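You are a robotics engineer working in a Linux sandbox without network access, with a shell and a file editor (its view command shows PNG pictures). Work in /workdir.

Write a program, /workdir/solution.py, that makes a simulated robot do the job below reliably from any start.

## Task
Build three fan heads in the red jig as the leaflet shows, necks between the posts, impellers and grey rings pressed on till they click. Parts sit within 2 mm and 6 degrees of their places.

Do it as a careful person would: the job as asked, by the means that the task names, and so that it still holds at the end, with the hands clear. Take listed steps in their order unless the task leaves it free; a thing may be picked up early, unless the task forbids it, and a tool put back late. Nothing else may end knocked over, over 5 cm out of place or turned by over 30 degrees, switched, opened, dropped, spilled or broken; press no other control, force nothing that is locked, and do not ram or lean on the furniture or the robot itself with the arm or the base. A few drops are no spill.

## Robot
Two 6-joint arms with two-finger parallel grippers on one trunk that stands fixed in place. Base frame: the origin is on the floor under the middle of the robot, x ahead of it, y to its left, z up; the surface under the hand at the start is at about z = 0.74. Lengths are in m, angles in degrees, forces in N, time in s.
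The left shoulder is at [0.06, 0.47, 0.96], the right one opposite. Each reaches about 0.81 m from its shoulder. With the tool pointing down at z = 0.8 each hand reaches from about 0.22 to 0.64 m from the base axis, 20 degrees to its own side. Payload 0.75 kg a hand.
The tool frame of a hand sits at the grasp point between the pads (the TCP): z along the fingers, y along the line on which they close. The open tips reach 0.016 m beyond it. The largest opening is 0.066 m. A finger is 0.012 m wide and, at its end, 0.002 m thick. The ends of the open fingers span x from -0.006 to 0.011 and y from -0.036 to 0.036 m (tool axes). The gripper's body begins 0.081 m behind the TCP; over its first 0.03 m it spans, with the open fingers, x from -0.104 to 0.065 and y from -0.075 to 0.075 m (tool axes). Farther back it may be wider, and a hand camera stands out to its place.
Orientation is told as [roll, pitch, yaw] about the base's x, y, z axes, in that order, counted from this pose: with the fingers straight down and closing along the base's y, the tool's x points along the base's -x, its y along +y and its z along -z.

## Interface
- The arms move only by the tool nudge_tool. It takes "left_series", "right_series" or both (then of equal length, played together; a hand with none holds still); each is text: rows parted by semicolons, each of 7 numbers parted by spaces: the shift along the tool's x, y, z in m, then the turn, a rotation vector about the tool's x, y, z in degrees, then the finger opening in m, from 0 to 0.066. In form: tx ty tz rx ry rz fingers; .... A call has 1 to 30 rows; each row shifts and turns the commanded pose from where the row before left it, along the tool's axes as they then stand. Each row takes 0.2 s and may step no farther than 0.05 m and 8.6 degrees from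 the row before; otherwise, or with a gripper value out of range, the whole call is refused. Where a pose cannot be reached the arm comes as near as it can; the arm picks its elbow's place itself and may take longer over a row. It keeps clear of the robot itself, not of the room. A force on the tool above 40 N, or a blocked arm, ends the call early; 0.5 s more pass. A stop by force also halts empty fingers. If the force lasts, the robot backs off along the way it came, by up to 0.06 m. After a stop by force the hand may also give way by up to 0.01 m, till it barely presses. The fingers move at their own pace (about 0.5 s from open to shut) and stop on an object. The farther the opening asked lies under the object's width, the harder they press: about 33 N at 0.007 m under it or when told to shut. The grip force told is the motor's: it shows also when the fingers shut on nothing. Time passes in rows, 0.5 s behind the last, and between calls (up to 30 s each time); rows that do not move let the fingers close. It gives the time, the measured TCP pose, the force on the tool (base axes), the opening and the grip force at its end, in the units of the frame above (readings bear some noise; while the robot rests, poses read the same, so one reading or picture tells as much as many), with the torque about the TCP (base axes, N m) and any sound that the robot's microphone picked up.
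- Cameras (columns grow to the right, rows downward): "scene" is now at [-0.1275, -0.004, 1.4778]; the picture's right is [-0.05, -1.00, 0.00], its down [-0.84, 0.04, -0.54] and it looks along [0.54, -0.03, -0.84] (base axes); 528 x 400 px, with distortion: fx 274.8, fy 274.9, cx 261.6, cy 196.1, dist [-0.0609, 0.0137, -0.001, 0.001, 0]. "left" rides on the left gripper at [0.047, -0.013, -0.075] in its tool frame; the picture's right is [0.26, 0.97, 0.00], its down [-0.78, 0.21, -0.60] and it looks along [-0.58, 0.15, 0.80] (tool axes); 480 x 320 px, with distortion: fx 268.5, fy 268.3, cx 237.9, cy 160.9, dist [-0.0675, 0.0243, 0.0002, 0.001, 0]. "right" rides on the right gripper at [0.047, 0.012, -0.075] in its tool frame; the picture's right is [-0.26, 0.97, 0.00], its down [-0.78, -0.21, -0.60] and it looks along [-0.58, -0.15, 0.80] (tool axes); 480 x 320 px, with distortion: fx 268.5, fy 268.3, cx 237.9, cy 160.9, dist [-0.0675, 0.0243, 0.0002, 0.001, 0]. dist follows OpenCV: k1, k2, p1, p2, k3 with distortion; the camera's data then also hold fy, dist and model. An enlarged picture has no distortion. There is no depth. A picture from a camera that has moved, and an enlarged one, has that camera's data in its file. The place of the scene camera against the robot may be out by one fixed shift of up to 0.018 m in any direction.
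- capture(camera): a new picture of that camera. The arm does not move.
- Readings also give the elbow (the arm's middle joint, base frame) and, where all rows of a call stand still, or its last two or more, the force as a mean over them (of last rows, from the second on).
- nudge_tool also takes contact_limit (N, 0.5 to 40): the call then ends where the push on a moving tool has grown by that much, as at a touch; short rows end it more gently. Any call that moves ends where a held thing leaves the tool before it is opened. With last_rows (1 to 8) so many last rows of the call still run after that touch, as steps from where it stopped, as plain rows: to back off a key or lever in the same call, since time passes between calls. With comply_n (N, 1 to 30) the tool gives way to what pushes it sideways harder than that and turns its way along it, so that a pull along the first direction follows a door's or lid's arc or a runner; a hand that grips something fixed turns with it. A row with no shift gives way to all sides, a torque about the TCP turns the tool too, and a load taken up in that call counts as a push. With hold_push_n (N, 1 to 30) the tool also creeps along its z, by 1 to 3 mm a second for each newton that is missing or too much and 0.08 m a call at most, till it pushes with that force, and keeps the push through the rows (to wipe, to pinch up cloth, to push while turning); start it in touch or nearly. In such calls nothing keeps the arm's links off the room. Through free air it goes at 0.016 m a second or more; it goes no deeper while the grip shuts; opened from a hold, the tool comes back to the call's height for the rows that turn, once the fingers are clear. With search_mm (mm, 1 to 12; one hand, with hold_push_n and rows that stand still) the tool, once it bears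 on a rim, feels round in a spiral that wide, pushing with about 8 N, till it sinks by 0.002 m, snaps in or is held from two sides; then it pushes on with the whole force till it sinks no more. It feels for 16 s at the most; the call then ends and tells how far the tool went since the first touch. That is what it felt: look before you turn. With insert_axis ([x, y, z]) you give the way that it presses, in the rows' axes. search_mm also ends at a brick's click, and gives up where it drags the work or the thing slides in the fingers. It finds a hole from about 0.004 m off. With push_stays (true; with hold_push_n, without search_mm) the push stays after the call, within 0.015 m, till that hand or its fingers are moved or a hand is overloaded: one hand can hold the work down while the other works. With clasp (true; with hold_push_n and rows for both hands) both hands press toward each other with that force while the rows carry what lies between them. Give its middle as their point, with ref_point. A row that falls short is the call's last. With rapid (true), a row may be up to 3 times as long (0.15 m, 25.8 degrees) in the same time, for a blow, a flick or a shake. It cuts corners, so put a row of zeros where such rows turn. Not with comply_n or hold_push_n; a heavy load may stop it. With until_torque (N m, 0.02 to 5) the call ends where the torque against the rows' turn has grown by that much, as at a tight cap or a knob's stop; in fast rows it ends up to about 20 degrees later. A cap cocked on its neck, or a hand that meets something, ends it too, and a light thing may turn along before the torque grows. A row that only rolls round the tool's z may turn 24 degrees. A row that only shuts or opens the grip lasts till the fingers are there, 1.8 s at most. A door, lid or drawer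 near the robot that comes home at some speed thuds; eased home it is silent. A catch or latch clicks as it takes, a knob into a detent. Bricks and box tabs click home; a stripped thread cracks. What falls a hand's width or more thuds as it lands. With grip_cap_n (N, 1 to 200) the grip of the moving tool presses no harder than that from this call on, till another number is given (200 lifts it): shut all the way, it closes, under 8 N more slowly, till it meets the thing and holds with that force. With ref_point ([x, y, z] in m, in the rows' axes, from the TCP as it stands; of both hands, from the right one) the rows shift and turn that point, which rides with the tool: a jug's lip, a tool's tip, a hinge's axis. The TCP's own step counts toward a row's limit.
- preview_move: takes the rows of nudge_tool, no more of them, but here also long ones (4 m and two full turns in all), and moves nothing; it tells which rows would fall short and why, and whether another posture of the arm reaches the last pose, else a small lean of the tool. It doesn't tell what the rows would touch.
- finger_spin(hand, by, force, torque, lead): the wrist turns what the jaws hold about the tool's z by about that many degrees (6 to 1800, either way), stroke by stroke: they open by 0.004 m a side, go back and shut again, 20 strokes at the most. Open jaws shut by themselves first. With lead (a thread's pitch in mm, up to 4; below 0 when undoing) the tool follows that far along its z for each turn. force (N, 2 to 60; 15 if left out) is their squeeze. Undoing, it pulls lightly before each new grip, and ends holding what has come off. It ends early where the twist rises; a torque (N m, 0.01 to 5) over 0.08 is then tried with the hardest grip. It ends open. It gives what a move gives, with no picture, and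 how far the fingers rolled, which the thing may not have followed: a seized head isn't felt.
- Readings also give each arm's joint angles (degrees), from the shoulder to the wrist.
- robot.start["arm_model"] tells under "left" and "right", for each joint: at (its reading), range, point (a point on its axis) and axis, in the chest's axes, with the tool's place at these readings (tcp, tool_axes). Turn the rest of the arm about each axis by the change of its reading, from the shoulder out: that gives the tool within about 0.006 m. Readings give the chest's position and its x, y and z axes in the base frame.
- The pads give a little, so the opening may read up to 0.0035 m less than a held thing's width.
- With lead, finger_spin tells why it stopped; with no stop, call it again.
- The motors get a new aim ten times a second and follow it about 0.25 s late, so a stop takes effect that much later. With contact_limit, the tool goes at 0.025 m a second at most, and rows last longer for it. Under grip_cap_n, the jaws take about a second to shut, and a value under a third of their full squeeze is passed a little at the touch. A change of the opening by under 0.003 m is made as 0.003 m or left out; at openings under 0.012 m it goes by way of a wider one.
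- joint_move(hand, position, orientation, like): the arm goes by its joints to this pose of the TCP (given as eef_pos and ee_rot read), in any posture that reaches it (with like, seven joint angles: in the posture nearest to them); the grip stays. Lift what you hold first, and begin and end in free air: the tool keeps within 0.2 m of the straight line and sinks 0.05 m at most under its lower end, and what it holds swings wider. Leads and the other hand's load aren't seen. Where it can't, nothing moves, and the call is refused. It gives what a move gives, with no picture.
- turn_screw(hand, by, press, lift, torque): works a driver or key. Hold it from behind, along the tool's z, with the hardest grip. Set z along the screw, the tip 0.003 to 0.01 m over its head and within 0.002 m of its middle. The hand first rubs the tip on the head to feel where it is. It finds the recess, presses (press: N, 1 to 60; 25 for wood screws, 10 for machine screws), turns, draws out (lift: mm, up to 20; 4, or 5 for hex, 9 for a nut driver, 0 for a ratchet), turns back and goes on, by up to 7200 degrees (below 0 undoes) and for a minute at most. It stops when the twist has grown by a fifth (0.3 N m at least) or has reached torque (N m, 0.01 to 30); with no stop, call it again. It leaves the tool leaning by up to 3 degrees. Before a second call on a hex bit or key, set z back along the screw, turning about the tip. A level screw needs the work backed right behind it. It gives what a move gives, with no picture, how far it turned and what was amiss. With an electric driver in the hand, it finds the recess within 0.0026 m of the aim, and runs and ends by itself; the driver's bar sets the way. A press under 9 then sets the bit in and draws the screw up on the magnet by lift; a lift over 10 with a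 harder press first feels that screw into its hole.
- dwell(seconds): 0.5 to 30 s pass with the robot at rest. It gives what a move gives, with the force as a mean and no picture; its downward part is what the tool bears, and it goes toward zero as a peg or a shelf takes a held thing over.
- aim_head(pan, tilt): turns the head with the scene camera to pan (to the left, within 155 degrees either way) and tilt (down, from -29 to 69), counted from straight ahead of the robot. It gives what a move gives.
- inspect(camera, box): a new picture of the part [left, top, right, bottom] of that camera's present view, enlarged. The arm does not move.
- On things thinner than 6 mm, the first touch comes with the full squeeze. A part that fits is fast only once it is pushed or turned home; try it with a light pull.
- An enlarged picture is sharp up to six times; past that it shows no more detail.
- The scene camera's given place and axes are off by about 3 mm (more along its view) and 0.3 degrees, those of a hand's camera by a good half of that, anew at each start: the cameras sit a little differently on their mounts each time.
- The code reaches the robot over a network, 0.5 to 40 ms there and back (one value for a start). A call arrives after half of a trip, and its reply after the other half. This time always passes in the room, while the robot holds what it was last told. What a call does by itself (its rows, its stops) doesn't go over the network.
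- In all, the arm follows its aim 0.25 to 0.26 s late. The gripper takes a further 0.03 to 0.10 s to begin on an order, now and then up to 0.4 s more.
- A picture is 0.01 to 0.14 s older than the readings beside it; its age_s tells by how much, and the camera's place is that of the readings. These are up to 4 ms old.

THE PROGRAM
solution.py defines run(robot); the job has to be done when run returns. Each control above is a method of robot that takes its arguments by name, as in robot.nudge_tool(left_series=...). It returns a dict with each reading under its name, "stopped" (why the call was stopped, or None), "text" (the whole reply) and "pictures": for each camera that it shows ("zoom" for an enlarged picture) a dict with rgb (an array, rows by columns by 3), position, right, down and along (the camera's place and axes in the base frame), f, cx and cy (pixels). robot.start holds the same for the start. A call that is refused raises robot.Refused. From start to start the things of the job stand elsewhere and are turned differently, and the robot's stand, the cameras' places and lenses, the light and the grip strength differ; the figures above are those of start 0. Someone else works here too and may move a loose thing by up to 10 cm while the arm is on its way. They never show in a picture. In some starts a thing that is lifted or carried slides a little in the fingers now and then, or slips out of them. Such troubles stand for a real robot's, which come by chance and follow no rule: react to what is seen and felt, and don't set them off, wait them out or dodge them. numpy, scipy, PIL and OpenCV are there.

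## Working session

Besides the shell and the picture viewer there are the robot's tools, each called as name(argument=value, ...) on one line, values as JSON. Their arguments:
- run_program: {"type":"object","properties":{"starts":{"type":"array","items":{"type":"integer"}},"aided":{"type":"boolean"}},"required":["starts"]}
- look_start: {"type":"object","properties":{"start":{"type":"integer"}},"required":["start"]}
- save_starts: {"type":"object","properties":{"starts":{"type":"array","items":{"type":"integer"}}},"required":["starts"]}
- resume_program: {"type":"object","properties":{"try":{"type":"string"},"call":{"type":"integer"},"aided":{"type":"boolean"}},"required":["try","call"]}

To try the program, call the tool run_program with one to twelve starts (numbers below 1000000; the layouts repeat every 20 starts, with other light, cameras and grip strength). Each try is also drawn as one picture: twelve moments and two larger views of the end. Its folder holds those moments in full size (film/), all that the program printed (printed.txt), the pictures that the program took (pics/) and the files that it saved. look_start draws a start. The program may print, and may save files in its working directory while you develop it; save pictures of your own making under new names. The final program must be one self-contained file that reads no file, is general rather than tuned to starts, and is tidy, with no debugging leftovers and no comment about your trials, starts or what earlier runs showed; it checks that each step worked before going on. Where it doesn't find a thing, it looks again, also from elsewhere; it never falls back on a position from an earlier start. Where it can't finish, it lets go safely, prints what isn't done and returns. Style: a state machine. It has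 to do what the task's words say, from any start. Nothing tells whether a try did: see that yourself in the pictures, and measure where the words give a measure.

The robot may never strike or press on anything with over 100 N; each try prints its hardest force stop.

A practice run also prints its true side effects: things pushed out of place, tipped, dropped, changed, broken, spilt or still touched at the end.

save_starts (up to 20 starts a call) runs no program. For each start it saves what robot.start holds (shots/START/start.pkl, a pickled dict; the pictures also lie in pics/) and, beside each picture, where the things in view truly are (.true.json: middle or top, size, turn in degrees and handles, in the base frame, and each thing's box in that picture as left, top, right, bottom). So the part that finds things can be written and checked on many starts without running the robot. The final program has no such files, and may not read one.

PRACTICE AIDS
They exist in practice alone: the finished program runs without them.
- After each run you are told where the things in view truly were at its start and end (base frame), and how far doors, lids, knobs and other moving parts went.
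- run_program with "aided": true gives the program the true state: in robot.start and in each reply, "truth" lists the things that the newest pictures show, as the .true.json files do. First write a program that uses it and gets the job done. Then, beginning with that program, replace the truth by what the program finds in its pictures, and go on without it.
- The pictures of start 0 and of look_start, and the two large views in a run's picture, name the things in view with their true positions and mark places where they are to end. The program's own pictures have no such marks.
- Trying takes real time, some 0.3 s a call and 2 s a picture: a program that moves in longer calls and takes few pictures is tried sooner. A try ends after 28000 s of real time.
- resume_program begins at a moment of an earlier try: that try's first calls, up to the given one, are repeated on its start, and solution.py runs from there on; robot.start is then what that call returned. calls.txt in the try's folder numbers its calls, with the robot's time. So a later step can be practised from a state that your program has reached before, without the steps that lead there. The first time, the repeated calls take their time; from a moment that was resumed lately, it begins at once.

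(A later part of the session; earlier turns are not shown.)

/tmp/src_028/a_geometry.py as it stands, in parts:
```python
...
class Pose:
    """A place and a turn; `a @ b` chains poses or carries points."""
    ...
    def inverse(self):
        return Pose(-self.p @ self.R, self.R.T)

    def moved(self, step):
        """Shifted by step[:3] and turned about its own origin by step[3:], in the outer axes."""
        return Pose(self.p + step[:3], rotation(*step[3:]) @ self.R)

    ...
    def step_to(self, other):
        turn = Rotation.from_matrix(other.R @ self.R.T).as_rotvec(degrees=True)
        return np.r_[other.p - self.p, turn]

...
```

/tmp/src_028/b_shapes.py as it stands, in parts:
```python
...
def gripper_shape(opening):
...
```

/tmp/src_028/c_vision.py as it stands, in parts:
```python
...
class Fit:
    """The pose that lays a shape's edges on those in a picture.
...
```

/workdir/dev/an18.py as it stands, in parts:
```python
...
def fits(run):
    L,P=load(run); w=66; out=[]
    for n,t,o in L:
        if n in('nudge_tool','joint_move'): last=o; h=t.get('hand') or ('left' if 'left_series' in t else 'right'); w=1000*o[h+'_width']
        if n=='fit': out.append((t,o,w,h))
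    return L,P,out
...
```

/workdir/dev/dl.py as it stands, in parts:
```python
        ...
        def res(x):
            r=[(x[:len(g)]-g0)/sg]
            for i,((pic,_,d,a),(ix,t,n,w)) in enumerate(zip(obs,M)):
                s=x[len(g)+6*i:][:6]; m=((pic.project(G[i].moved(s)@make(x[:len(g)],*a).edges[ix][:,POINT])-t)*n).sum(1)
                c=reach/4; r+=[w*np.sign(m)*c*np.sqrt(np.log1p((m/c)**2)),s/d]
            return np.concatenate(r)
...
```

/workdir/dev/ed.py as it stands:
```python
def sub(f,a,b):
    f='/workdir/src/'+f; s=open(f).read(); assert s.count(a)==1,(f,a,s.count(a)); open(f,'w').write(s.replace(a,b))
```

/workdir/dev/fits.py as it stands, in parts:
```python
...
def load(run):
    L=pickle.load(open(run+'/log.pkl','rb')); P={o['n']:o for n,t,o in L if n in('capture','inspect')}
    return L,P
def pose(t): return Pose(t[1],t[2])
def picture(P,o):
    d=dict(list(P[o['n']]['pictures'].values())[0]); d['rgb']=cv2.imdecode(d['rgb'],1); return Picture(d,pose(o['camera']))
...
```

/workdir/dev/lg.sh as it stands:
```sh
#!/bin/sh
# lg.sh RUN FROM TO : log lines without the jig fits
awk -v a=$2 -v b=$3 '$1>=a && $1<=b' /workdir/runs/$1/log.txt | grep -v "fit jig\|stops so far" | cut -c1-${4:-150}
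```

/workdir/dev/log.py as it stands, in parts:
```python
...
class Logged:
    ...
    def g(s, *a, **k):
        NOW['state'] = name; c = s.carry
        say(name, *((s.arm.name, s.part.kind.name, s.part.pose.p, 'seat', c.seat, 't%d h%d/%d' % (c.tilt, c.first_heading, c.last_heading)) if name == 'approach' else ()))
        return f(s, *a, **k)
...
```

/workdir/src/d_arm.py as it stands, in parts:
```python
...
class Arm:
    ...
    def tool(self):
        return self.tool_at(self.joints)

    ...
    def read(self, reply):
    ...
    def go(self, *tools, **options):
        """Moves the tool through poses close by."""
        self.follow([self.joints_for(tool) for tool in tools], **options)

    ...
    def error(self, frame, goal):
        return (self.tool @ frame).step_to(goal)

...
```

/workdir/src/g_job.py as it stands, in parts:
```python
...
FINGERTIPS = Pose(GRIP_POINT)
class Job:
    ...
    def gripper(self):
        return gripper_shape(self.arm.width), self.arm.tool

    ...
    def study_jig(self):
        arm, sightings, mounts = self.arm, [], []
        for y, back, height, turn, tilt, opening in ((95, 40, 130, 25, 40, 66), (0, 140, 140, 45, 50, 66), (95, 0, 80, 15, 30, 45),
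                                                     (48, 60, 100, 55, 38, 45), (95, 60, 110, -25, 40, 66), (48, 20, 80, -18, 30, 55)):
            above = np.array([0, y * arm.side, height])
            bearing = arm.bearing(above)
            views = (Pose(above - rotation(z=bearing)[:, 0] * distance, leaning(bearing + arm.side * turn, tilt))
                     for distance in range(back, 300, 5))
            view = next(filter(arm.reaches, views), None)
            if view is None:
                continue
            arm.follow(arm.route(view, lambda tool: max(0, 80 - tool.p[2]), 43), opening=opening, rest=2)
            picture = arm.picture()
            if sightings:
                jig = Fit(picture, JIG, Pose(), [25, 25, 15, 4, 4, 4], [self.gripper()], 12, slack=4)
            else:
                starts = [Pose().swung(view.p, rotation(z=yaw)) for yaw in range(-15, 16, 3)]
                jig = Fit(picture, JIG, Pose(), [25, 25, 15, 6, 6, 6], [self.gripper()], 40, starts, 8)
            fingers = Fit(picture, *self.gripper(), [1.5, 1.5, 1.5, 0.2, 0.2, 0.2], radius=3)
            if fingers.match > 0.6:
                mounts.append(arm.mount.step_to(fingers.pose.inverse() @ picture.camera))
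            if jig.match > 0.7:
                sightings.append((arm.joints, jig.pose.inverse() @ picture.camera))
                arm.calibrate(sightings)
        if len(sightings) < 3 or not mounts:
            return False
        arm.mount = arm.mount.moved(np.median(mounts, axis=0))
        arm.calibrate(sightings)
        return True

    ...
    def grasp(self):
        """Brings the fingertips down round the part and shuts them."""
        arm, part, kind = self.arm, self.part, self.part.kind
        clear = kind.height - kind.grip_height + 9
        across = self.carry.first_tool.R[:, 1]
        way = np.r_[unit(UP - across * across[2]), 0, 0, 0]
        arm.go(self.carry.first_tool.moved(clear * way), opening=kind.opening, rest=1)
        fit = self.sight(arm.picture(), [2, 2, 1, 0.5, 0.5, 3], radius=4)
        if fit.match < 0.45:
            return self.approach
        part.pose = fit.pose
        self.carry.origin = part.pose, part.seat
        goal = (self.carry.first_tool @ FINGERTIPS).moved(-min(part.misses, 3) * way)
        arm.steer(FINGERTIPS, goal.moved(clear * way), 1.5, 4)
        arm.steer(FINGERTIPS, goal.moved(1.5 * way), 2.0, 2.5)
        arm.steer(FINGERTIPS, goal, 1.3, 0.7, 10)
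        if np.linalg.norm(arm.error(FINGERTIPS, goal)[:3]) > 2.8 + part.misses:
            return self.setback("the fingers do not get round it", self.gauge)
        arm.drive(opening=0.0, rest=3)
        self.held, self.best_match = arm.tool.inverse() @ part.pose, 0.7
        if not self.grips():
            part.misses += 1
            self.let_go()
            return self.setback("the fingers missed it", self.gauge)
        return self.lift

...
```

View /tmp/a.png

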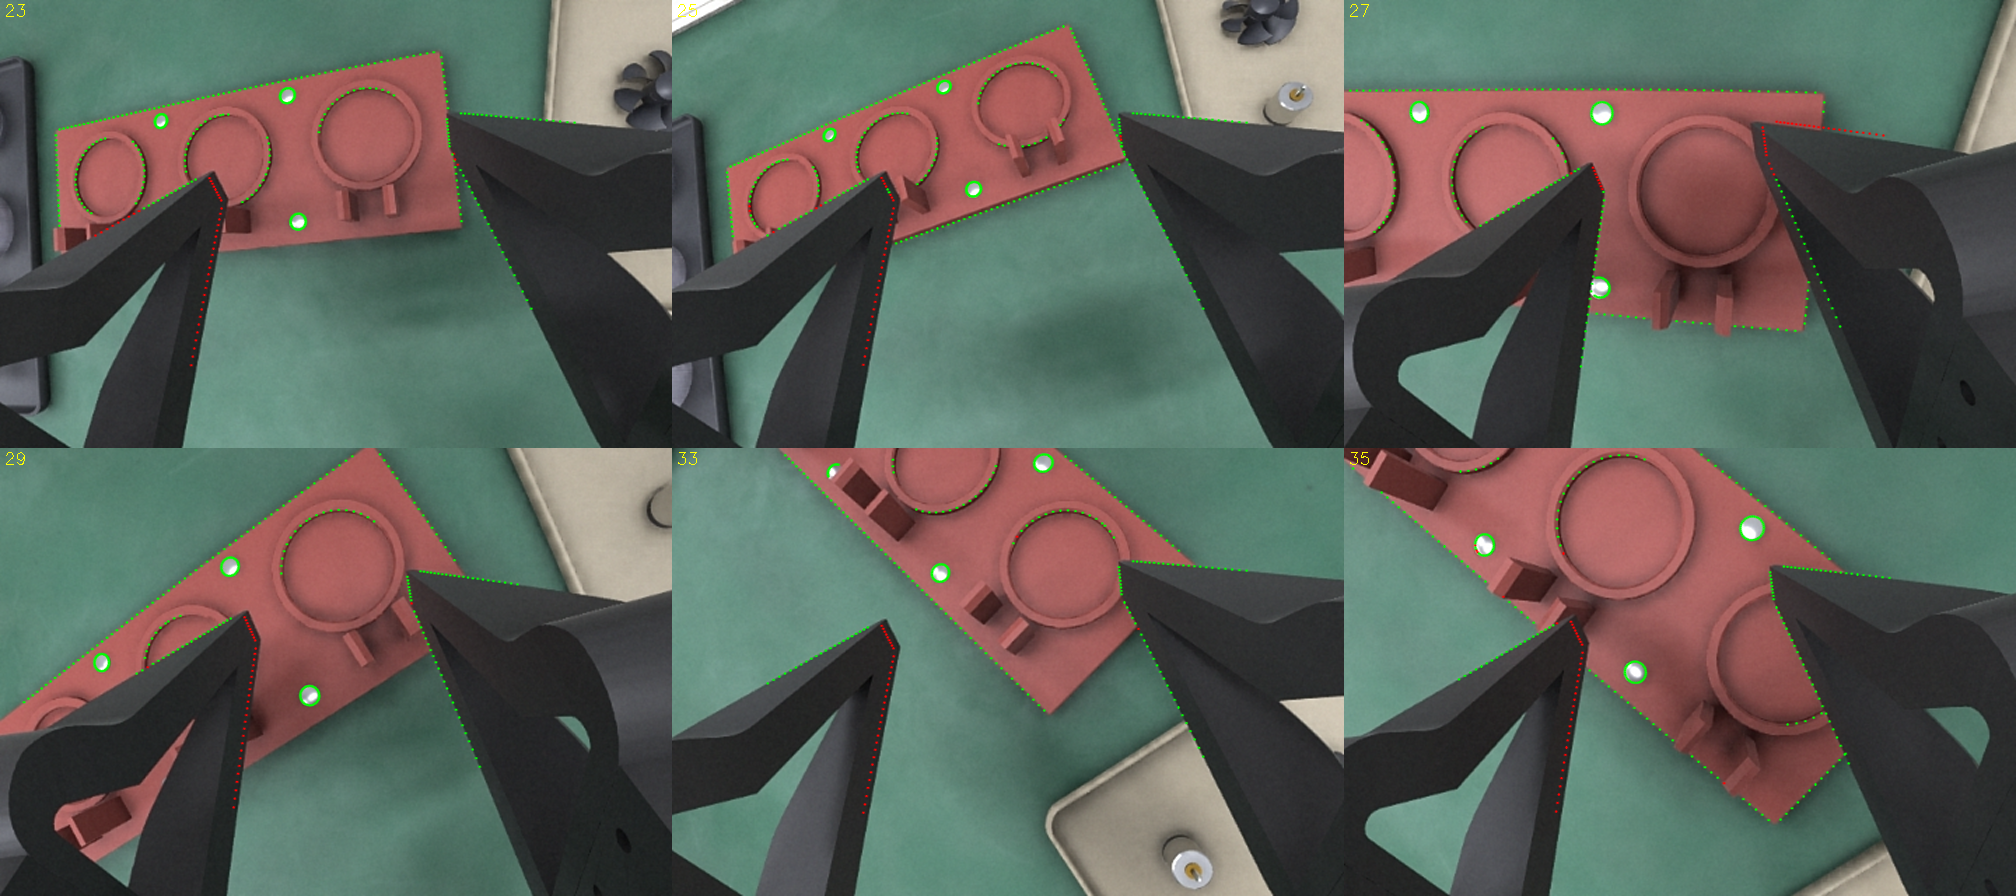

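```bash
cd /workdir && cat > dev/an31.py <<'EOF'
"""finger fits of all runs, with other settings"""
exec(open('/workdir/dev/fits.py').read().split("if __name__")[0])
import glob
np.set_printoptions(linewidth=200, suppress=True, precision=2)
for run in sys.argv[1:]:
    L,P=load('runs/'+run)
    for n,t,o in L:
        if n=='fit' and t=='fingers' and o['n']<60:
            rep=P[o['n']]; name=list(rep['pictures'])[0]
            pic=picture(P,o); g=pose(o['guess']); w=1000*rep[name+'_width']; sh=gripper_shape(w)
            mount=g.inverse()@pic.camera
            out=[]
            for kw in (dict(radius=3), dict(radius=4,slack=3), dict(radius=4,starts=[Pose(g.p+d*pic.camera.R[:,2],g.R) for d in np.arange(-5,5.1,1)])):
                f=Fit(pic,sh,g,[1.5,1.5,1.5,.2,.2,.2],**kw)
                out.append('%.2f %s'%(f.match,mount.step_to(f.pose.inverse()@pic.camera)))
            print(run,o['n'],name[0],'%.1f'%w,*out,sep=' | ')
EOF
OMP_NUM_THREADS=1 python3 dev/an31.py 028_start60
```

```text
Traceback (most recent call last):
  File "/workdir/dev/an31.py", line 10, in <module>
    pic=picture(P,o); g=pose(o['guess']); w=1000*rep[name+'_width']; sh=gripper_shape(w)
                                                 ~~~^^^^^^^^^^^^^^^
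KeyError: 'left_width'
```

```bash
cd /workdir && python3 - <<'EOF'
import re
s=open('dev/an31.py').read()
s=s.replace("L,P=load('runs/'+run)","L,P=load('runs/'+run); R={o['n']:o for n,t,o in L if n=='nudge_tool'}").replace("1000*rep[name+'_width']","1000*R[max(k for k in R if k<o['n'])][name+'_width']")
open('dev/an31.py','w').write(s)
EOF
OMP_NUM_THREADS=1 python3 dev/an31.py 028_start60
```

```text
028_start60 | 7 | l | 66.0 | 0.92 [-0.13  0.93 -1.1   0.06 -0.17 -0.17] | 0.92 [-0.13  0.93 -1.09  0.06 -0.17 -0.17] | 0.92 [-0.13  0.93 -1.1   0.06 -0.17 -0.17]
028_start60 | 9 | l | 66.0 | 0.82 [-0.2   1.01 -1.17  0.08 -0.1  -0.13] | 0.82 [-0.2   1.01 -1.17  0.08 -0.1  -0.13] | 0.82 [-0.2   1.01 -1.17  0.08 -0.1  -0.13]
028_start60 | 11 | l | 45.0 | 0.95 [-0.04  1.01 -1.14  0.08 -0.15 -0.09] | 0.95 [-0.04  1.01 -1.14  0.08 -0.15 -0.09] | 0.95 [-0.04  1.01 -1.14  0.08 -0.15 -0.09]
028_start60 | 13 | l | 45.0 | 0.97 [-0.06  1.   -1.12  0.07 -0.15 -0.1 ] | 0.97 [-0.06  1.   -1.12  0.07 -0.14 -0.1 ] | 0.97 [-0.06  1.   -1.12  0.07 -0.14 -0.1 ]
028_start60 | 17 | l | 66.0 | 0.96 [-0.11  0.98 -1.09  0.08 -0.19 -0.15] | 0.96 [-0.11  0.98 -1.09  0.08 -0.19 -0.15] | 0.96 [-0.11  0.98 -1.09  0.08 -0.19 -0.15]
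028_start60 | 19 | l | 55.0 | 1.00 [-0.06  1.02 -1.02  0.07 -0.18 -0.1 ] | 1.00 [-0.06  1.02 -1.02  0.07 -0.19 -0.1 ] | 1.00 [-0.06  1.02 -1.02  0.07 -0.18 -0.1 ]
028_start60 | 23 | r | 66.0 | 0.60 [ 1.34  1.67 -1.16 -0.04 -0.07  0.18] | 0.94 [ 2.53  0.98 -4.37  0.05 -0.09 -0.08] | 0.94 [ 2.53  0.98 -4.37  0.05 -0.09 -0.08]
028_start60 | 25 | r | 66.0 | 0.67 [ 1.35  1.66 -1.2  -0.02 -0.08  0.16] | 0.96 [ 2.5   0.97 -4.44  0.06 -0.06 -0.09] | 0.96 [ 2.5   0.97 -4.44  0.06 -0.06 -0.09]
028_start60 | 27 | r | 45.0 | 0.61 [ 0.04 -1.26  2.15  0.12  0.01 -0.36] | 0.97 [ 2.59  0.96 -4.36  0.06 -0.07 -0.13] | 0.96 [ 2.59  0.96 -4.36  0.06 -0.07 -0.13]
028_start60 | 29 | r | 45.0 | 0.68 [ 1.32  1.33 -0.95 -0.03 -0.07  0.13] | 0.97 [ 2.61  0.95 -4.41  0.05 -0.07 -0.13] | 0.97 [ 2.61  0.95 -4.41  0.05 -0.07 -0.13]
028_start60 | 33 | r | 66.0 | 0.69 [ 1.35  1.66 -1.23 -0.01 -0.07  0.16] | 0.99 [ 2.5   0.97 -4.39  0.06 -0.07 -0.1 ] | 0.99 [ 2.5   0.97 -4.39  0.06 -0.07 -0.1 ]
028_start60 | 35 | r | 55.0 | 0.69 [ 1.17  1.58 -0.57 -0.03 -0.09  0.18] | 0.95 [ 2.56  0.97 -4.39  0.07 -0.08 -0.11] | 0.95 [ 2.56  0.97 -4.39  0.07 -0.08 -0.11]
```

```bash
cd /workdir && cat > dev/an31.py <<'EOF'
"""finger fits of all runs, with other settings"""
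exec(open('/workdir/dev/fits.py').read().split("if __name__")[0])
import glob
np.set_printoptions(linewidth=200, suppress=True, precision=2)
for run in sys.argv[1:]:
    try: L,P=load(run)
    except Exception as e: print(run,e); continue
    R={o['n']:o for n,t,o in L if n=='nudge_tool'}; res={}
    for n,t,o in L:
        if n=='fit' and t=='fingers' and o['n']<60:
            rep=P[o['n']]; name=list(rep['pictures'])[0]
            pic=picture(P,o); g=pose(o['guess']); w=1000*R[max(k for k in R if k<o['n'])][name+'_width']; sh=gripper_shape(w)
            mount=g.inverse()@pic.camera
            out=[]
            for d,kw in (([1.5,1.5,1.5,.2,.2,.2],dict(radius=3)), ([3,3,3,.3,.3,.3],dict(radius=7,slack=2.5,starts=[Pose(g.p+d*pic.camera.R[:,2],g.R) for d in np.arange(-9,9.1,1.5)]))):
                f=Fit(pic,sh,g,d,**kw)
                out.append(np.r_[f.match,mount.step_to(f.pose.inverse()@pic.camera)])
            res.setdefault(name,[]).append(out)
    for name,r in res.items():
        r=np.array(r); m=np.median(r,0)
        print(run[5:],name[0],len(r),'old min %.2f'%r[:,0,0].min(),'new min %.2f'%r[:,1,0].min(),m[1],'diff %.2f'%np.abs(m[0]-m[1])[1:4].max(),'spread %.2f'%np.ptp(r[:,1,1:4],axis=0).max())
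EOF
OMP_NUM_THREADS=1 python3 dev/an31.py runs/01[89]* runs/02[0-8]*
```

```text
018_start39 l 6 old min 0.60 new min 0.88 [ 0.98 -3.12  0.31  4.5  -0.14 -0.07  0.15] diff 3.60 spread 0.26
018_start39 r 6 old min 0.95 new min 0.95 [ 0.97  0.52 -0.2  -2.72 -0.04 -0.19 -0.01] diff 0.10 spread 0.39
019_start20 l 6 old min 0.80 new min 0.80 [ 0.98  0.25 -1.42 -1.84  0.01 -0.07  0.03] diff 0.03 spread 0.18
019_start20 r 6 old min 0.92 new min 0.93 [ 0.95  2.34  0.76 -2.1  -0.01 -0.09 -0.23] diff 0.11 spread 0.23
020_start41 l 6 old min 0.85 new min 0.85 [ 1.    0.05  0.67 -1.79  0.12 -0.16 -0.15] diff 0.07 spread 0.49
020_start41 r 6 old min 0.91 new min 0.91 [ 0.95  2.65 -1.3  -1.79  0.03 -0.1  -0.11] diff 0.06 spread 0.43
020_start42 l 6 old min 0.88 new min 0.89 [ 0.99 -2.45  2.05  0.48 -0.07 -0.06  0.  ] diff 0.04 spread 0.16
020_start42 r 6 old min 0.88 new min 0.88 [ 0.95 -1.61 -1.72  1.28 -0.09 -0.11  0.04] diff 0.06 spread 0.11
020_start43 l 6 old min 0.84 new min 0.84 [ 0.96 -0.53  0.55 -0.97  0.01 -0.01 -0.14] diff 0.05 spread 0.16
020_start43 r 6 old min 0.89 new min 0.89 [ 0.95 -1.29 -0.23 -1.76 -0.13 -0.06  0.03] diff 0.06 spread 0.14
020_start44 l 6 old min 0.82 new min 0.82 [ 0.96  1.93 -0.19 -0.51 -0.1  -0.1   0.05] diff 0.04 spread 0.50
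020_start44 r 6 old min 0.90 new min 0.91 [ 0.98  2.84  0.34 -0.41 -0.09 -0.22 -0.1 ] diff 0.12 spread 0.50
021_start43 l 6 old min 0.80 new min 0.80 [ 0.97 -0.53  0.54 -0.97  0.01 -0.01 -0.14] diff 0.05 spread 0.17
021_start43 r 6 old min 0.89 new min 0.89 [ 0.95 -1.29 -0.24 -1.74 -0.14 -0.06  0.03] diff 0.06 spread 0.15
021_start45 l 6 old min 0.88 new min 0.88 [ 0.99  1.93 -1.96 -0.76 -0.02 -0.17  0.08] diff 0.09 spread 0.24
021_start45 r 6 old min 0.92 new min 0.92 [ 0.98  0.74 -0.2  -0.34  0.06  0.02 -0.13] diff 0.02 spread 0.31
021_start46 l 6 old min 0.87 new min 0.87 [ 0.96 -0.05  0.65  1.69 -0.13 -0.02  0.1 ] diff 0.02 spread 0.24
021_start46 r 6 old min 0.92 new min 0.92 [ 0.96 -0.51  0.03  0.41  0.01 -0.1  -0.04] diff 0.05 spread 0.33
021_start47 l 6 old min 0.89 new min 0.89 [ 0.98  0.82  1.4  -1.39 -0.09 -0.03  0.06] diff 0.02 spread 0.57
021_start47 r 6 old min 0.90 new min 0.90 [ 0.95 -0.61 -0.17 -2.84 -0.03 -0.08 -0.03] diff 0.05 spread 0.53
021_start48 l 6 old min 0.91 new min 0.91 [ 1.   -1.74 -0.13 -0.63  0.01 -0.09  0.14] diff 0.05 spread 0.19
021_start48 r 6 old min 0.66 new min 0.88 [ 0.95  3.1   0.14 -2.91 -0.09 -0.11  0.02] diff 1.39 spread 0.33
021_start49 l 6 old min 0.92 new min 0.92 [ 0.98  0.85  0.27 -0.34 -0.2  -0.02  0.19] diff 0.02 spread 0.20
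021_start49 r 6 old min 0.93 new min 0.93 [ 0.95 -0.38 -0.1  -1.54 -0.06 -0.13  0.1 ] diff 0.06 spread 0.25
022_start48 l 6 old min 0.90 new min 0.90 [ 0.99 -1.74 -0.15 -0.62  0.01 -0.1   0.13] diff 0.05 spread 0.22
022_start48 r 6 old min 0.67 new min 0.94 [ 0.97  3.08  0.15 -2.93 -0.08 -0.09  0.03] diff 1.28 spread 0.25
023_start46 l 6 old min 0.85 new min 0.85 [ 0.94 -0.05  0.67  1.68 -0.12 -0.02  0.1 ] diff 0.02 spread 0.34
023_start46 r 6 old min 0.93 new min 0.93 [ 0.97 -0.5   0.06  0.41  0.02 -0.11 -0.03] diff 0.05 spread 0.25
024_start50 l 6 old min 0.78 new min 0.78 [ 0.94  0.03  0.31  0.84 -0.04  0.02  0.03] diff 0.01 spread 0.20
024_start50 r 6 old min 0.91 new min 0.91 [ 0.98  0.29 -1.22 -2.26  0.   -0.15 -0.09] diff 0.08 spread 0.29
024_start53 l 6 old min 0.88 new min 0.88 [ 0.98 -0.71 -0.45  0.58 -0.09  0.07  0.14] diff 0.02 spread 0.15
024_start53 r 6 old min 0.91 new min 0.91 [ 0.98  1.45  0.27  0.37 -0.12 -0.09 -0.18] diff 0.13 spread 0.14
024_start54 l 12 old min 0.63 new min 0.88 [ 0.98  2.   -0.92 -1.71  0.03 -0.01 -0.1 ] diff 0.37 spread 3.34
024_start54 r 8 old min 0.81 new min 0.81 [ 0.98 -0.65  0.46 -1.73 -0.05 -0.01  0.12] diff 0.02 spread 0.49
024_start55 l 6 old min 0.75 new min 0.76 [ 0.97  0.84  0.85  0.98 -0.04  0.    0.  ] diff 0.02 spread 0.18
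024_start55 r 6 old min 0.94 new min 0.94 [ 0.96 -1.54  1.    0.02 -0.07 -0.11 -0.09] diff 0.06 spread 0.14
024_start56 l 6 old min 0.92 new min 0.92 [ 0.97 -0.76 -0.79 -0.75  0.01  0.02 -0.1 ] diff 0.03 spread 0.44
024_start56 r 6 old min 0.95 new min 0.95 [ 0.98  0.36  0.43  1.6   0.11 -0.13 -0.11] diff 0.07 spread 0.36
024_start57 l 6 old min 0.91 new min 0.91 [ 0.96  1.31  1.88  0.52 -0.14 -0.07  0.09] diff 0.03 spread 0.29
024_start57 r 6 old min 0.95 new min 0.95 [ 0.97  0.17 -0.67 -0.1  -0.04 -0.06  0.01] diff 0.03 spread 0.38
runs/025_start56 [Errno 2] No such file or directory: 'runs/025_start56/log.pkl'
026_start46 l 6 old min 0.80 new min 0.80 [ 0.95 -0.05  0.64  1.69 -0.12 -0.03  0.1 ] diff 0.03 spread 0.27
026_start46 r 6 old min 0.93 new min 0.93 [ 0.97 -0.52  0.05  0.41  0.02 -0.1  -0.03] diff 0.04 spread 0.26
026_start49 l 6 old min 0.92 new min 0.93 [ 0.98  0.86  0.25 -0.31 -0.2  -0.03  0.18] diff 0.03 spread 0.20
026_start49 r 6 old min 0.93 new min 0.93 [ 0.95 -0.39 -0.09 -1.57 -0.05 -0.11  0.11] diff 0.05 spread 0.21
026_start53 l 6 old min 0.89 new min 0.89 [ 0.98 -0.7  -0.45  0.58 -0.09  0.06  0.14] diff 0.01 spread 0.16
026_start53 r 6 old min 0.92 new min 0.92 [ 0.98  1.47  0.28  0.38 -0.1  -0.09 -0.18] diff 0.12 spread 0.12
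026_start54 l 6 old min 0.60 new min 0.88 [ 0.97  3.42 -1.21 -2.3   0.01 -0.02 -0.09] diff 1.52 spread 0.51
026_start54 r 6 old min 0.93 new min 0.93 [ 0.97 -0.67  0.46 -1.75 -0.06 -0.    0.11] diff 0.01 spread 0.48
026_start56 l 6 old min 0.89 new min 0.89 [ 0.97 -0.77 -0.78 -0.74  0.    0.02 -0.09] diff 0.03 spread 0.44
026_start56 r 6 old min 0.95 new min 0.95 [ 0.97  0.36  0.43  1.6   0.1  -0.14 -0.11] diff 0.06 spread 0.38
027_start56 l 6 old min 0.87 new min 0.87 [ 0.97 -0.77 -0.77 -0.74  0.01  0.02 -0.09] diff 0.02 spread 0.44
027_start56 r 6 old min 0.95 new min 0.95 [ 0.98  0.36  0.43  1.59  0.11 -0.13 -0.11] diff 0.06 spread 0.39
027_start58 l 6 old min 0.84 new min 0.85 [ 0.99  1.13  1.29  0.69 -0.3  -0.01  0.08] diff 0.12 spread 0.25
027_start58 r 6 old min 0.91 new min 0.91 [ 0.97  0.66 -0.72  0.09 -0.07 -0.13 -0.01] diff 0.07 spread 0.36
027_start71 l 6 old min 0.49 new min 0.94 [ 0.97  1.62 -0.51 -2.65 -0.09 -0.09 -0.01] diff 0.06 spread 0.16
027_start71 r 6 old min 0.93 new min 0.93 [ 0.96  0.32 -1.29 -3.71  0.07 -0.06 -0.11] diff 0.03 spread 0.11
027_start74 l 6 old min 0.88 new min 0.88 [ 0.98  1.95  0.05 -1.33 -0.15 -0.04  0.07] diff 0.04 spread 0.40
027_start74 r 6 old min 0.94 new min 0.94 [ 0.96 -1.36 -1.04 -0.05  0.14 -0.09 -0.13] diff 0.04 spread 0.49
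028_start52 l 6 old min 0.87 new min 0.87 [ 0.99 -1.43 -2.08  1.37 -0.02 -0.09 -0.02] diff 0.05 spread 0.17
028_start52 r 6 old min 0.92 new min 0.93 [ 0.98  1.18 -1.76 -0.67 -0.1  -0.21 -0.11] diff 0.11 spread 0.12
028_start59 l 6 old min 0.84 new min 0.85 [ 0.97  1.07  1.03  1.76 -0.17 -0.07  0.11] diff 0.05 spread 0.42
028_start59 r 6 old min 0.93 new min 0.93 [ 0.98 -1.13  1.21  1.12 -0.18 -0.05  0.17] diff 0.02 spread 0.38
028_start60 l 6 old min 0.82 new min 0.82 [ 0.96  0.05  0.99 -1.03  0.07 -0.27 -0.13] diff 0.13 spread 0.19
028_start60 r 6 old min 0.60 new min 0.94 [ 0.97  2.62  0.93 -4.44  0.04 -0.11 -0.13] diff 3.38 spread 0.16
028_start76 l 6 old min 0.87 new min 0.87 [ 0.97  2.15  0.22  0.27 -0.1  -0.02 -0.01] diff 0.05 spread 0.37
028_start76 r 6 old min 0.92 new min 0.92 [ 0.96 -1.21  1.57 -2.66  0.03 -0.05 -0.01] diff 0.02 spread 0.40
028_start94 l 6 old min 0.86 new min 0.86 [ 0.97 -0.21 -0.25  1.24 -0.06 -0.03  0.14] diff 0.03 spread 0.21
028_start94 r 6 old min 0.94 new min 0.94 [ 0.97 -1.48 -0.48 -1.45  0.19 -0.09 -0.07] diff 0.06 spread 0.22
```

```bash
cd /workdir && python3 - <<'EOF'
exec(open('/workdir/dev/ed.py').read())
sub('g_job.py','''            fingers = Fit(picture, *self.gripper(), [1.5, 1.5, 1.5, 0.2, 0.2, 0.2], radius=3)
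            if fingers.match > 0.6:
''','''            starts = [Pose(arm.tool.p + depth * picture.camera.R[:, 2], arm.tool.R) for depth in np.arange(-9, 9.1, 1.5)]
            fingers = Fit(picture, *self.gripper(), [3, 3, 3, 0.3, 0.3, 0.3], (), 7, starts, 2.5)
            if fingers.match > 0.75:
''')
sub('g_job.py','''        if np.linalg.norm(arm.error(FINGERTIPS, goal)[:3]) > 2.8 + part.misses:
            return''','''        if np.linalg.norm(arm.error(FINGERTIPS, goal)[:3]) > 2.8 + 2 * part.misses:
            part.misses += 1
            arm.go(arm.tool.moved(20 * way), rest=1)
            return''')
EOF
grep -n "SETBACK\|POSE\|FOUND\|APPROACH" runs/028_start60/log.txt | awk -F: '{print $2,$3}' | awk '$1>400' | cut -c1-150 | head -70
```

```text
 408   494    POSE gauge impeller [  -0.7 -268.5   -6.1] tilt 0 yaw 19 True None False 
 408   494 APPROACH right impeller [  -0.7 -268.5   -6.1] seat None t30 h4/44 c7 
 430   527 ### SETBACK the fingers do not get round it 
 438   553    POSE gauge impeller [  -2.  -283.    -6.5] tilt 0 yaw 19 True None False 
 438   553 APPROACH right impeller [  -2.  -283.    -6.5] seat None t30 h0/44 c7 
 455   583 ### SETBACK the fingers do not get round it 
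 463   608    POSE gauge impeller [  -4.4 -296.1   -6.4] tilt 0 yaw 20 True None False 
 463   608 APPROACH right impeller [  -4.4 -296.1   -6.4] seat None t30 h-4/44 c7 
 480   637 ### SETBACK the fingers do not get round it 
 488   662    POSE gauge impeller [  -5.2 -309.8   -6.5] tilt 0 yaw 18 True None False 
 488   662 APPROACH right impeller [  -5.2 -309.8   -6.5] seat None t30 h-12/44 c7 
 512   696 ### SETBACK the fingers do not get round it 
 520   719    POSE gauge impeller [  -8.8 -325.6   -6.3] tilt 0 yaw 16 True None False 
 520   719 APPROACH right impeller [  -8.8 -325.6   -6.3] seat None t30 h56/64 c9 
 535   734 ### SETBACK the fingers do not get round it 
 541   743    POSE gauge impeller [   5.  -333.3   -6.2] tilt 0 yaw 17 True None False 
 541   743 APPROACH right impeller [   5.  -333.3   -6.2] seat None t30 h28/64 c7 
 556   757 ### SETBACK the fingers do not get round it 
 562   765    POSE gauge impeller [  12.7 -345.2   -7.2] tilt 0 yaw 17 True None False 
 562   765 APPROACH right impeller [  12.7 -345.2   -7.2] seat None t30 h0/44 c7 
 580   796 ### SETBACK the fingers do not get round it 
 588   821    POSE gauge impeller [  15.1 -357.5   -7.9] tilt 0 yaw 17 True None False 
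 588   821 APPROACH right impeller [  15.1 -357.5   -7.9] seat None t30 h-12/44 c7 
 608   853 ### SETBACK the fingers do not get round it 
 616   877    POSE gauge impeller [  13.6 -371.5   -7.6] tilt 0 yaw 15 True None False 
 616   877 APPROACH right impeller [  13.6 -371.5   -7.6] seat None t30 h-8/44 c7 
 620   898 ### SETBACK it is not where it was 
 631   902    FOUND 17 Counter({'ring'  3, 'rier'
 635   924    POSE search impeller [  13.8 -371.5   -4.6] tilt 1 yaw 16 True None False 
 641   940    POSE gauge impeller [  13.4 -371.3   -7.5] tilt 0 yaw 15 True None False 
 641   940 APPROACH right impeller [  13.4 -371.3   -7.5] seat None t30 h-12/44 c7 
 659   970 ### SETBACK the fingers do not get round it 
 667   995 ### SETBACK it is not where it should be 
 667   995    POSE gauge impeller [  12.8 -372.    -5.5] tilt 0 yaw 16 False None False 
 680  1014    FOUND 17 Counter({'ring'  3, 'rier'
 684  1036    POSE search impeller [  11.5 -388.1   -4.8] tilt 0 yaw 15 True None False 
 690  1053    POSE gauge impeller [  11.4 -387.7   -6.7] tilt 0 yaw 15 True None False 
 690  1053 APPROACH right impeller [  11.4 -387.7   -6.7] seat None t30 h12/64 c7 
 706  1068 ### SETBACK the fingers do not get round it 
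 712  1075    POSE gauge impeller [  12.9 -390.8   -6.8] tilt 0 yaw 16 True None False 
 712  1075 APPROACH right impeller [  12.9 -390.8   -6.8] seat None t30 h16/64 c7 
 728  1090 ### SETBACK the fingers do not get round it 
 734  1098    POSE gauge impeller [  17.3 -402.    -7.5] tilt 0 yaw 18 True None False 
 734  1098 APPROACH right impeller [  17.3 -402.    -7.5] seat None t30 h12/64 c7 
 749  1113 ### SETBACK the fingers do not get round it 
 755  1121    POSE gauge impeller [  22.3 -414.3   -6.9] tilt 0 yaw 19 True None False 
 755  1121 APPROACH right impeller [  22.3 -414.3   -6.9] seat None t30 h-12/44 c7 
 774  1153 ### SETBACK the fingers do not get round it 
 782  1178    POSE gauge impeller [  17.7 -426.6   -6.9] tilt 0 yaw 20 True None False 
 782  1178 APPROACH right impeller [  17.7 -426.6   -6.9] seat None t30 h-12/44 c7 
 799  1209 ### SETBACK the fingers do not get round it 
 807  1234    POSE gauge impeller [  14.  -442.8   -7.4] tilt 0 yaw 20 True None False 
 807  1234 APPROACH right impeller [  14.  -442.8   -7.4] seat None t30 h-16/44 c7 
 829  1268 ### SETBACK the fingers do not get round it 
 837  1293    POSE gauge impeller [   9.9 -456.8   -7.2] tilt 0 yaw 22 True None False 
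 837  1293 APPROACH right impeller [   9.9 -456.8   -7.2] seat 1 t30 h-12/24 c2 
 841  1315 ### SETBACK it is not where it was 
 852  1318    FOUND 17 Counter({'ring'  3, 'rier'
 856  1341    POSE search impeller [  10.1 -457.    -4.7] tilt 1 yaw 23 True None False 
 862  1357    POSE gauge impeller [  10.  -456.9   -7.2] tilt 0 yaw 23 True None False 
 862  1357 APPROACH right impeller [  10.  -456.9   -7.2] seat 1 t30 h-16/24 c2 
 884  1390 ### SETBACK the fingers do not get round it 
 892  1415    POSE gauge impeller [   3.7 -469.9   -6.6] tilt 0 yaw 24 True None False 
 892  1415 APPROACH right impeller [   3.7 -469.9   -6.6] seat 1 t30 h-16/24 c2 
 896  1436 ### SETBACK it is not where it was 
 907  1439    FOUND 17 Counter({'ring'  3, 'rier'
 911  1462    POSE search impeller [   4.  -470.1   -4.9] tilt 1 yaw 24 True None False 
 917  1479    POSE gauge impeller [   3.7 -470.1   -7.2] tilt 0 yaw 24 True None False 
 917  1479 APPROACH right impeller [   3.7 -470.1   -7.2] seat 1 t30 h-16/24 c2 
 942  1513 ### SETBACK the fingers do not get round it 
```

```bash
cd /workdir && sh dev/lg.sh 028_start60 616 621 170; sh dev/lg.sh 028_start60 837 842 170; sh dev/lg.sh 028_start60 892 897 170;  python3 dev/fits.py runs/028_start60 620,841,896 3 1.3
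```

```text
 616   877       fit impeller 0.25/188 [-3.7 -4.8 -5.   1.6  0.1 14.2]
 616   877       fit impeller 0.29/198 [  2.8 -12.4  -0.4 -12.7  -5.2   9. ]
 616   877       fit impeller 0.84/208 [ -0.8 -13.9   0.2   0.5  -0.3  -1.7]
 616   877       fit impeller 0.65/208 [ 0.2  0.5 -0.1 -0.9  1.1 -0.6]
 616   877       fit impeller 0.72/123 [-1.1  1.1 -1.   0.4  1.  -1.9]
 616   877       fit impeller 0.84/208 [-0.  -0.   0.1 -0.   0.   0. ]
 616   877       fit impeller 0.65/206 [ 0.2 -0.   1.8 -0.3  1.2 -0. ]
 616   877       fit impeller 0.70/122 [-0.9  0.5  0.7  0.6  0.7 -1. ]
 616   877       fit impeller 0.84/206 [ 0.  -0.4  1.9  0.5  0.2  0.5]
 616   877       fit impeller 0.65/205 [ 0.1  0.1  0.6 -0.1  0.3 -0.1]
 616   877       fit impeller 0.70/122 [-0.7  0.3  0.2  0.   0.1 -0.6]
 616   877       fit impeller 0.85/205 [ 0.2 -0.3  0.6  0.3  0.1  0.2]
 616   877     triangulate 3 [  13.6 -371.5   -7.6] tilt 1 proof 0.63
 616   877    POSE gauge impeller [  13.6 -371.5   -7.6] tilt 0 yaw 15 True None False
 616   877 SEARCH
 616   877 APPROACH right impeller [  13.6 -371.5   -7.6] seat None t30 h-8/44 c7
 620   898       fit impeller 0.27/202 [-1.4  0.9  0.1  0.2  0.1 -4.8]
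 620   898 ### SETBACK it is not where it was
 620   898 SURVEY
 837  1293       fit impeller 0.33/157 [ 6.5 -3.8 -7.7 -1.5 -1.3 -5.3]
 837  1293       fit impeller 0.35/159 [ 6.4 -5.  -4.5 -3.7 -3.4 -5.2]
 837  1293       fit impeller 0.85/200 [ -3.2 -14.    0.2   0.5  -0.4   2.3]
 837  1293       fit impeller 0.61/196 [ 0.3  0.6  0.1 -0.6  0.5 -0.1]
 837  1293       fit impeller 0.67/128 [-0.6  0.6 -0.7 -0.7  1.4 -1.5]
 837  1293       fit impeller 0.85/200 [-0.  -0.   0.1 -0.1 -0.   0. ]
 837  1293       fit impeller 0.61/197 [ 0.3  0.2  1.4 -0.4  0.2  0.3]
 837  1293       fit impeller 0.71/129 [-0.2  0.   0.9 -0.7  0.2 -0.3]
 837  1293       fit impeller 0.85/200 [ 0.1 -0.5  1.4  0.2 -0.4  0.5]
 837  1293       fit impeller 0.63/197 [ 0.1  0.2  0.5 -0.1  0.1  0.1]
 837  1293       fit impeller 0.70/129 [-0.2  0.1  0.1 -0.1 -0.  -0.3]
 837  1293       fit impeller 0.84/199 [ 0.1 -0.3  0.5  0.2 -0.1  0.3]
 837  1293     triangulate 3 [   9.9 -456.8   -7.2] tilt 0 proof 0.59
 837  1293    POSE gauge impeller [   9.9 -456.8   -7.2] tilt 0 yaw 22 True None False
 837  1293 SEARCH
 837  1293 ABANDON
 837  1293 APPROACH right impeller [   9.9 -456.8   -7.2] seat 1 t30 h-12/24 c2
 841  1315       fit impeller 0.29/199 [-1.6  0.4  0.3  0.1  0.2 -4.1]
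 841  1315 ### SETBACK it is not where it was
 841  1315 SURVEY
 892  1415       fit impeller 0.29/192 [ 3.6 -2.9 -3.4  0.4 -2.1 -3.6]
 892  1415       fit impeller 0.31/188 [ 3.7 -3.2 -3.4 -0.6 -2.6 -3.5]
 892  1415       fit impeller 0.84/207 [ -5.4 -13.1   0.4   0.5  -0.    1.1]
 892  1415       fit impeller 0.63/206 [ 0.2  0.4 -0.1 -1.1  0.8 -0.2]
 892  1415       fit impeller 0.73/154 [ 0.1  0.4 -0.1 -1.2  0.2  0. ]
 892  1415       fit impeller 0.84/207 [-0.  -0.   0.1 -0.   0.   0. ]
 892  1415       fit impeller 0.62/206 [ 0.1  0.   0.9 -0.4  0.3  0.1]
 892  1415       fit impeller 0.73/154 [ 0.   0.1  0.8 -0.5 -0.2  0.2]
 892  1415       fit impeller 0.84/207 [-0.  -0.3  1.1  0.5 -0.4  0.3]
 892  1415       fit impeller 0.62/206 [ 0.   0.1  0.4 -0.1  0.2  0. ]
 892  1415       fit impeller 0.73/155 [ 0.   0.1  0.2 -0.1 -0.   0.1]
 892  1415       fit impeller 0.84/207 [-0.  -0.2  0.5  0.2 -0.2  0.2]
 892  1415     triangulate 3 [   3.7 -469.9   -6.6] tilt 0 proof 0.61
 892  1415    POSE gauge impeller [   3.7 -469.9   -6.6] tilt 0 yaw 24 True None False
 892  1415 SEARCH
 892  1415 APPROACH right impeller [   3.7 -469.9   -6.6] seat 1 t30 h-16/24 c2
 896  1436       fit impeller 0.31/209 [-1.7  0.8 -0.2  0.1  0.2 -5.6]
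 896  1436 ### SETBACK it is not where it was
 896  1436 SURVEY
```

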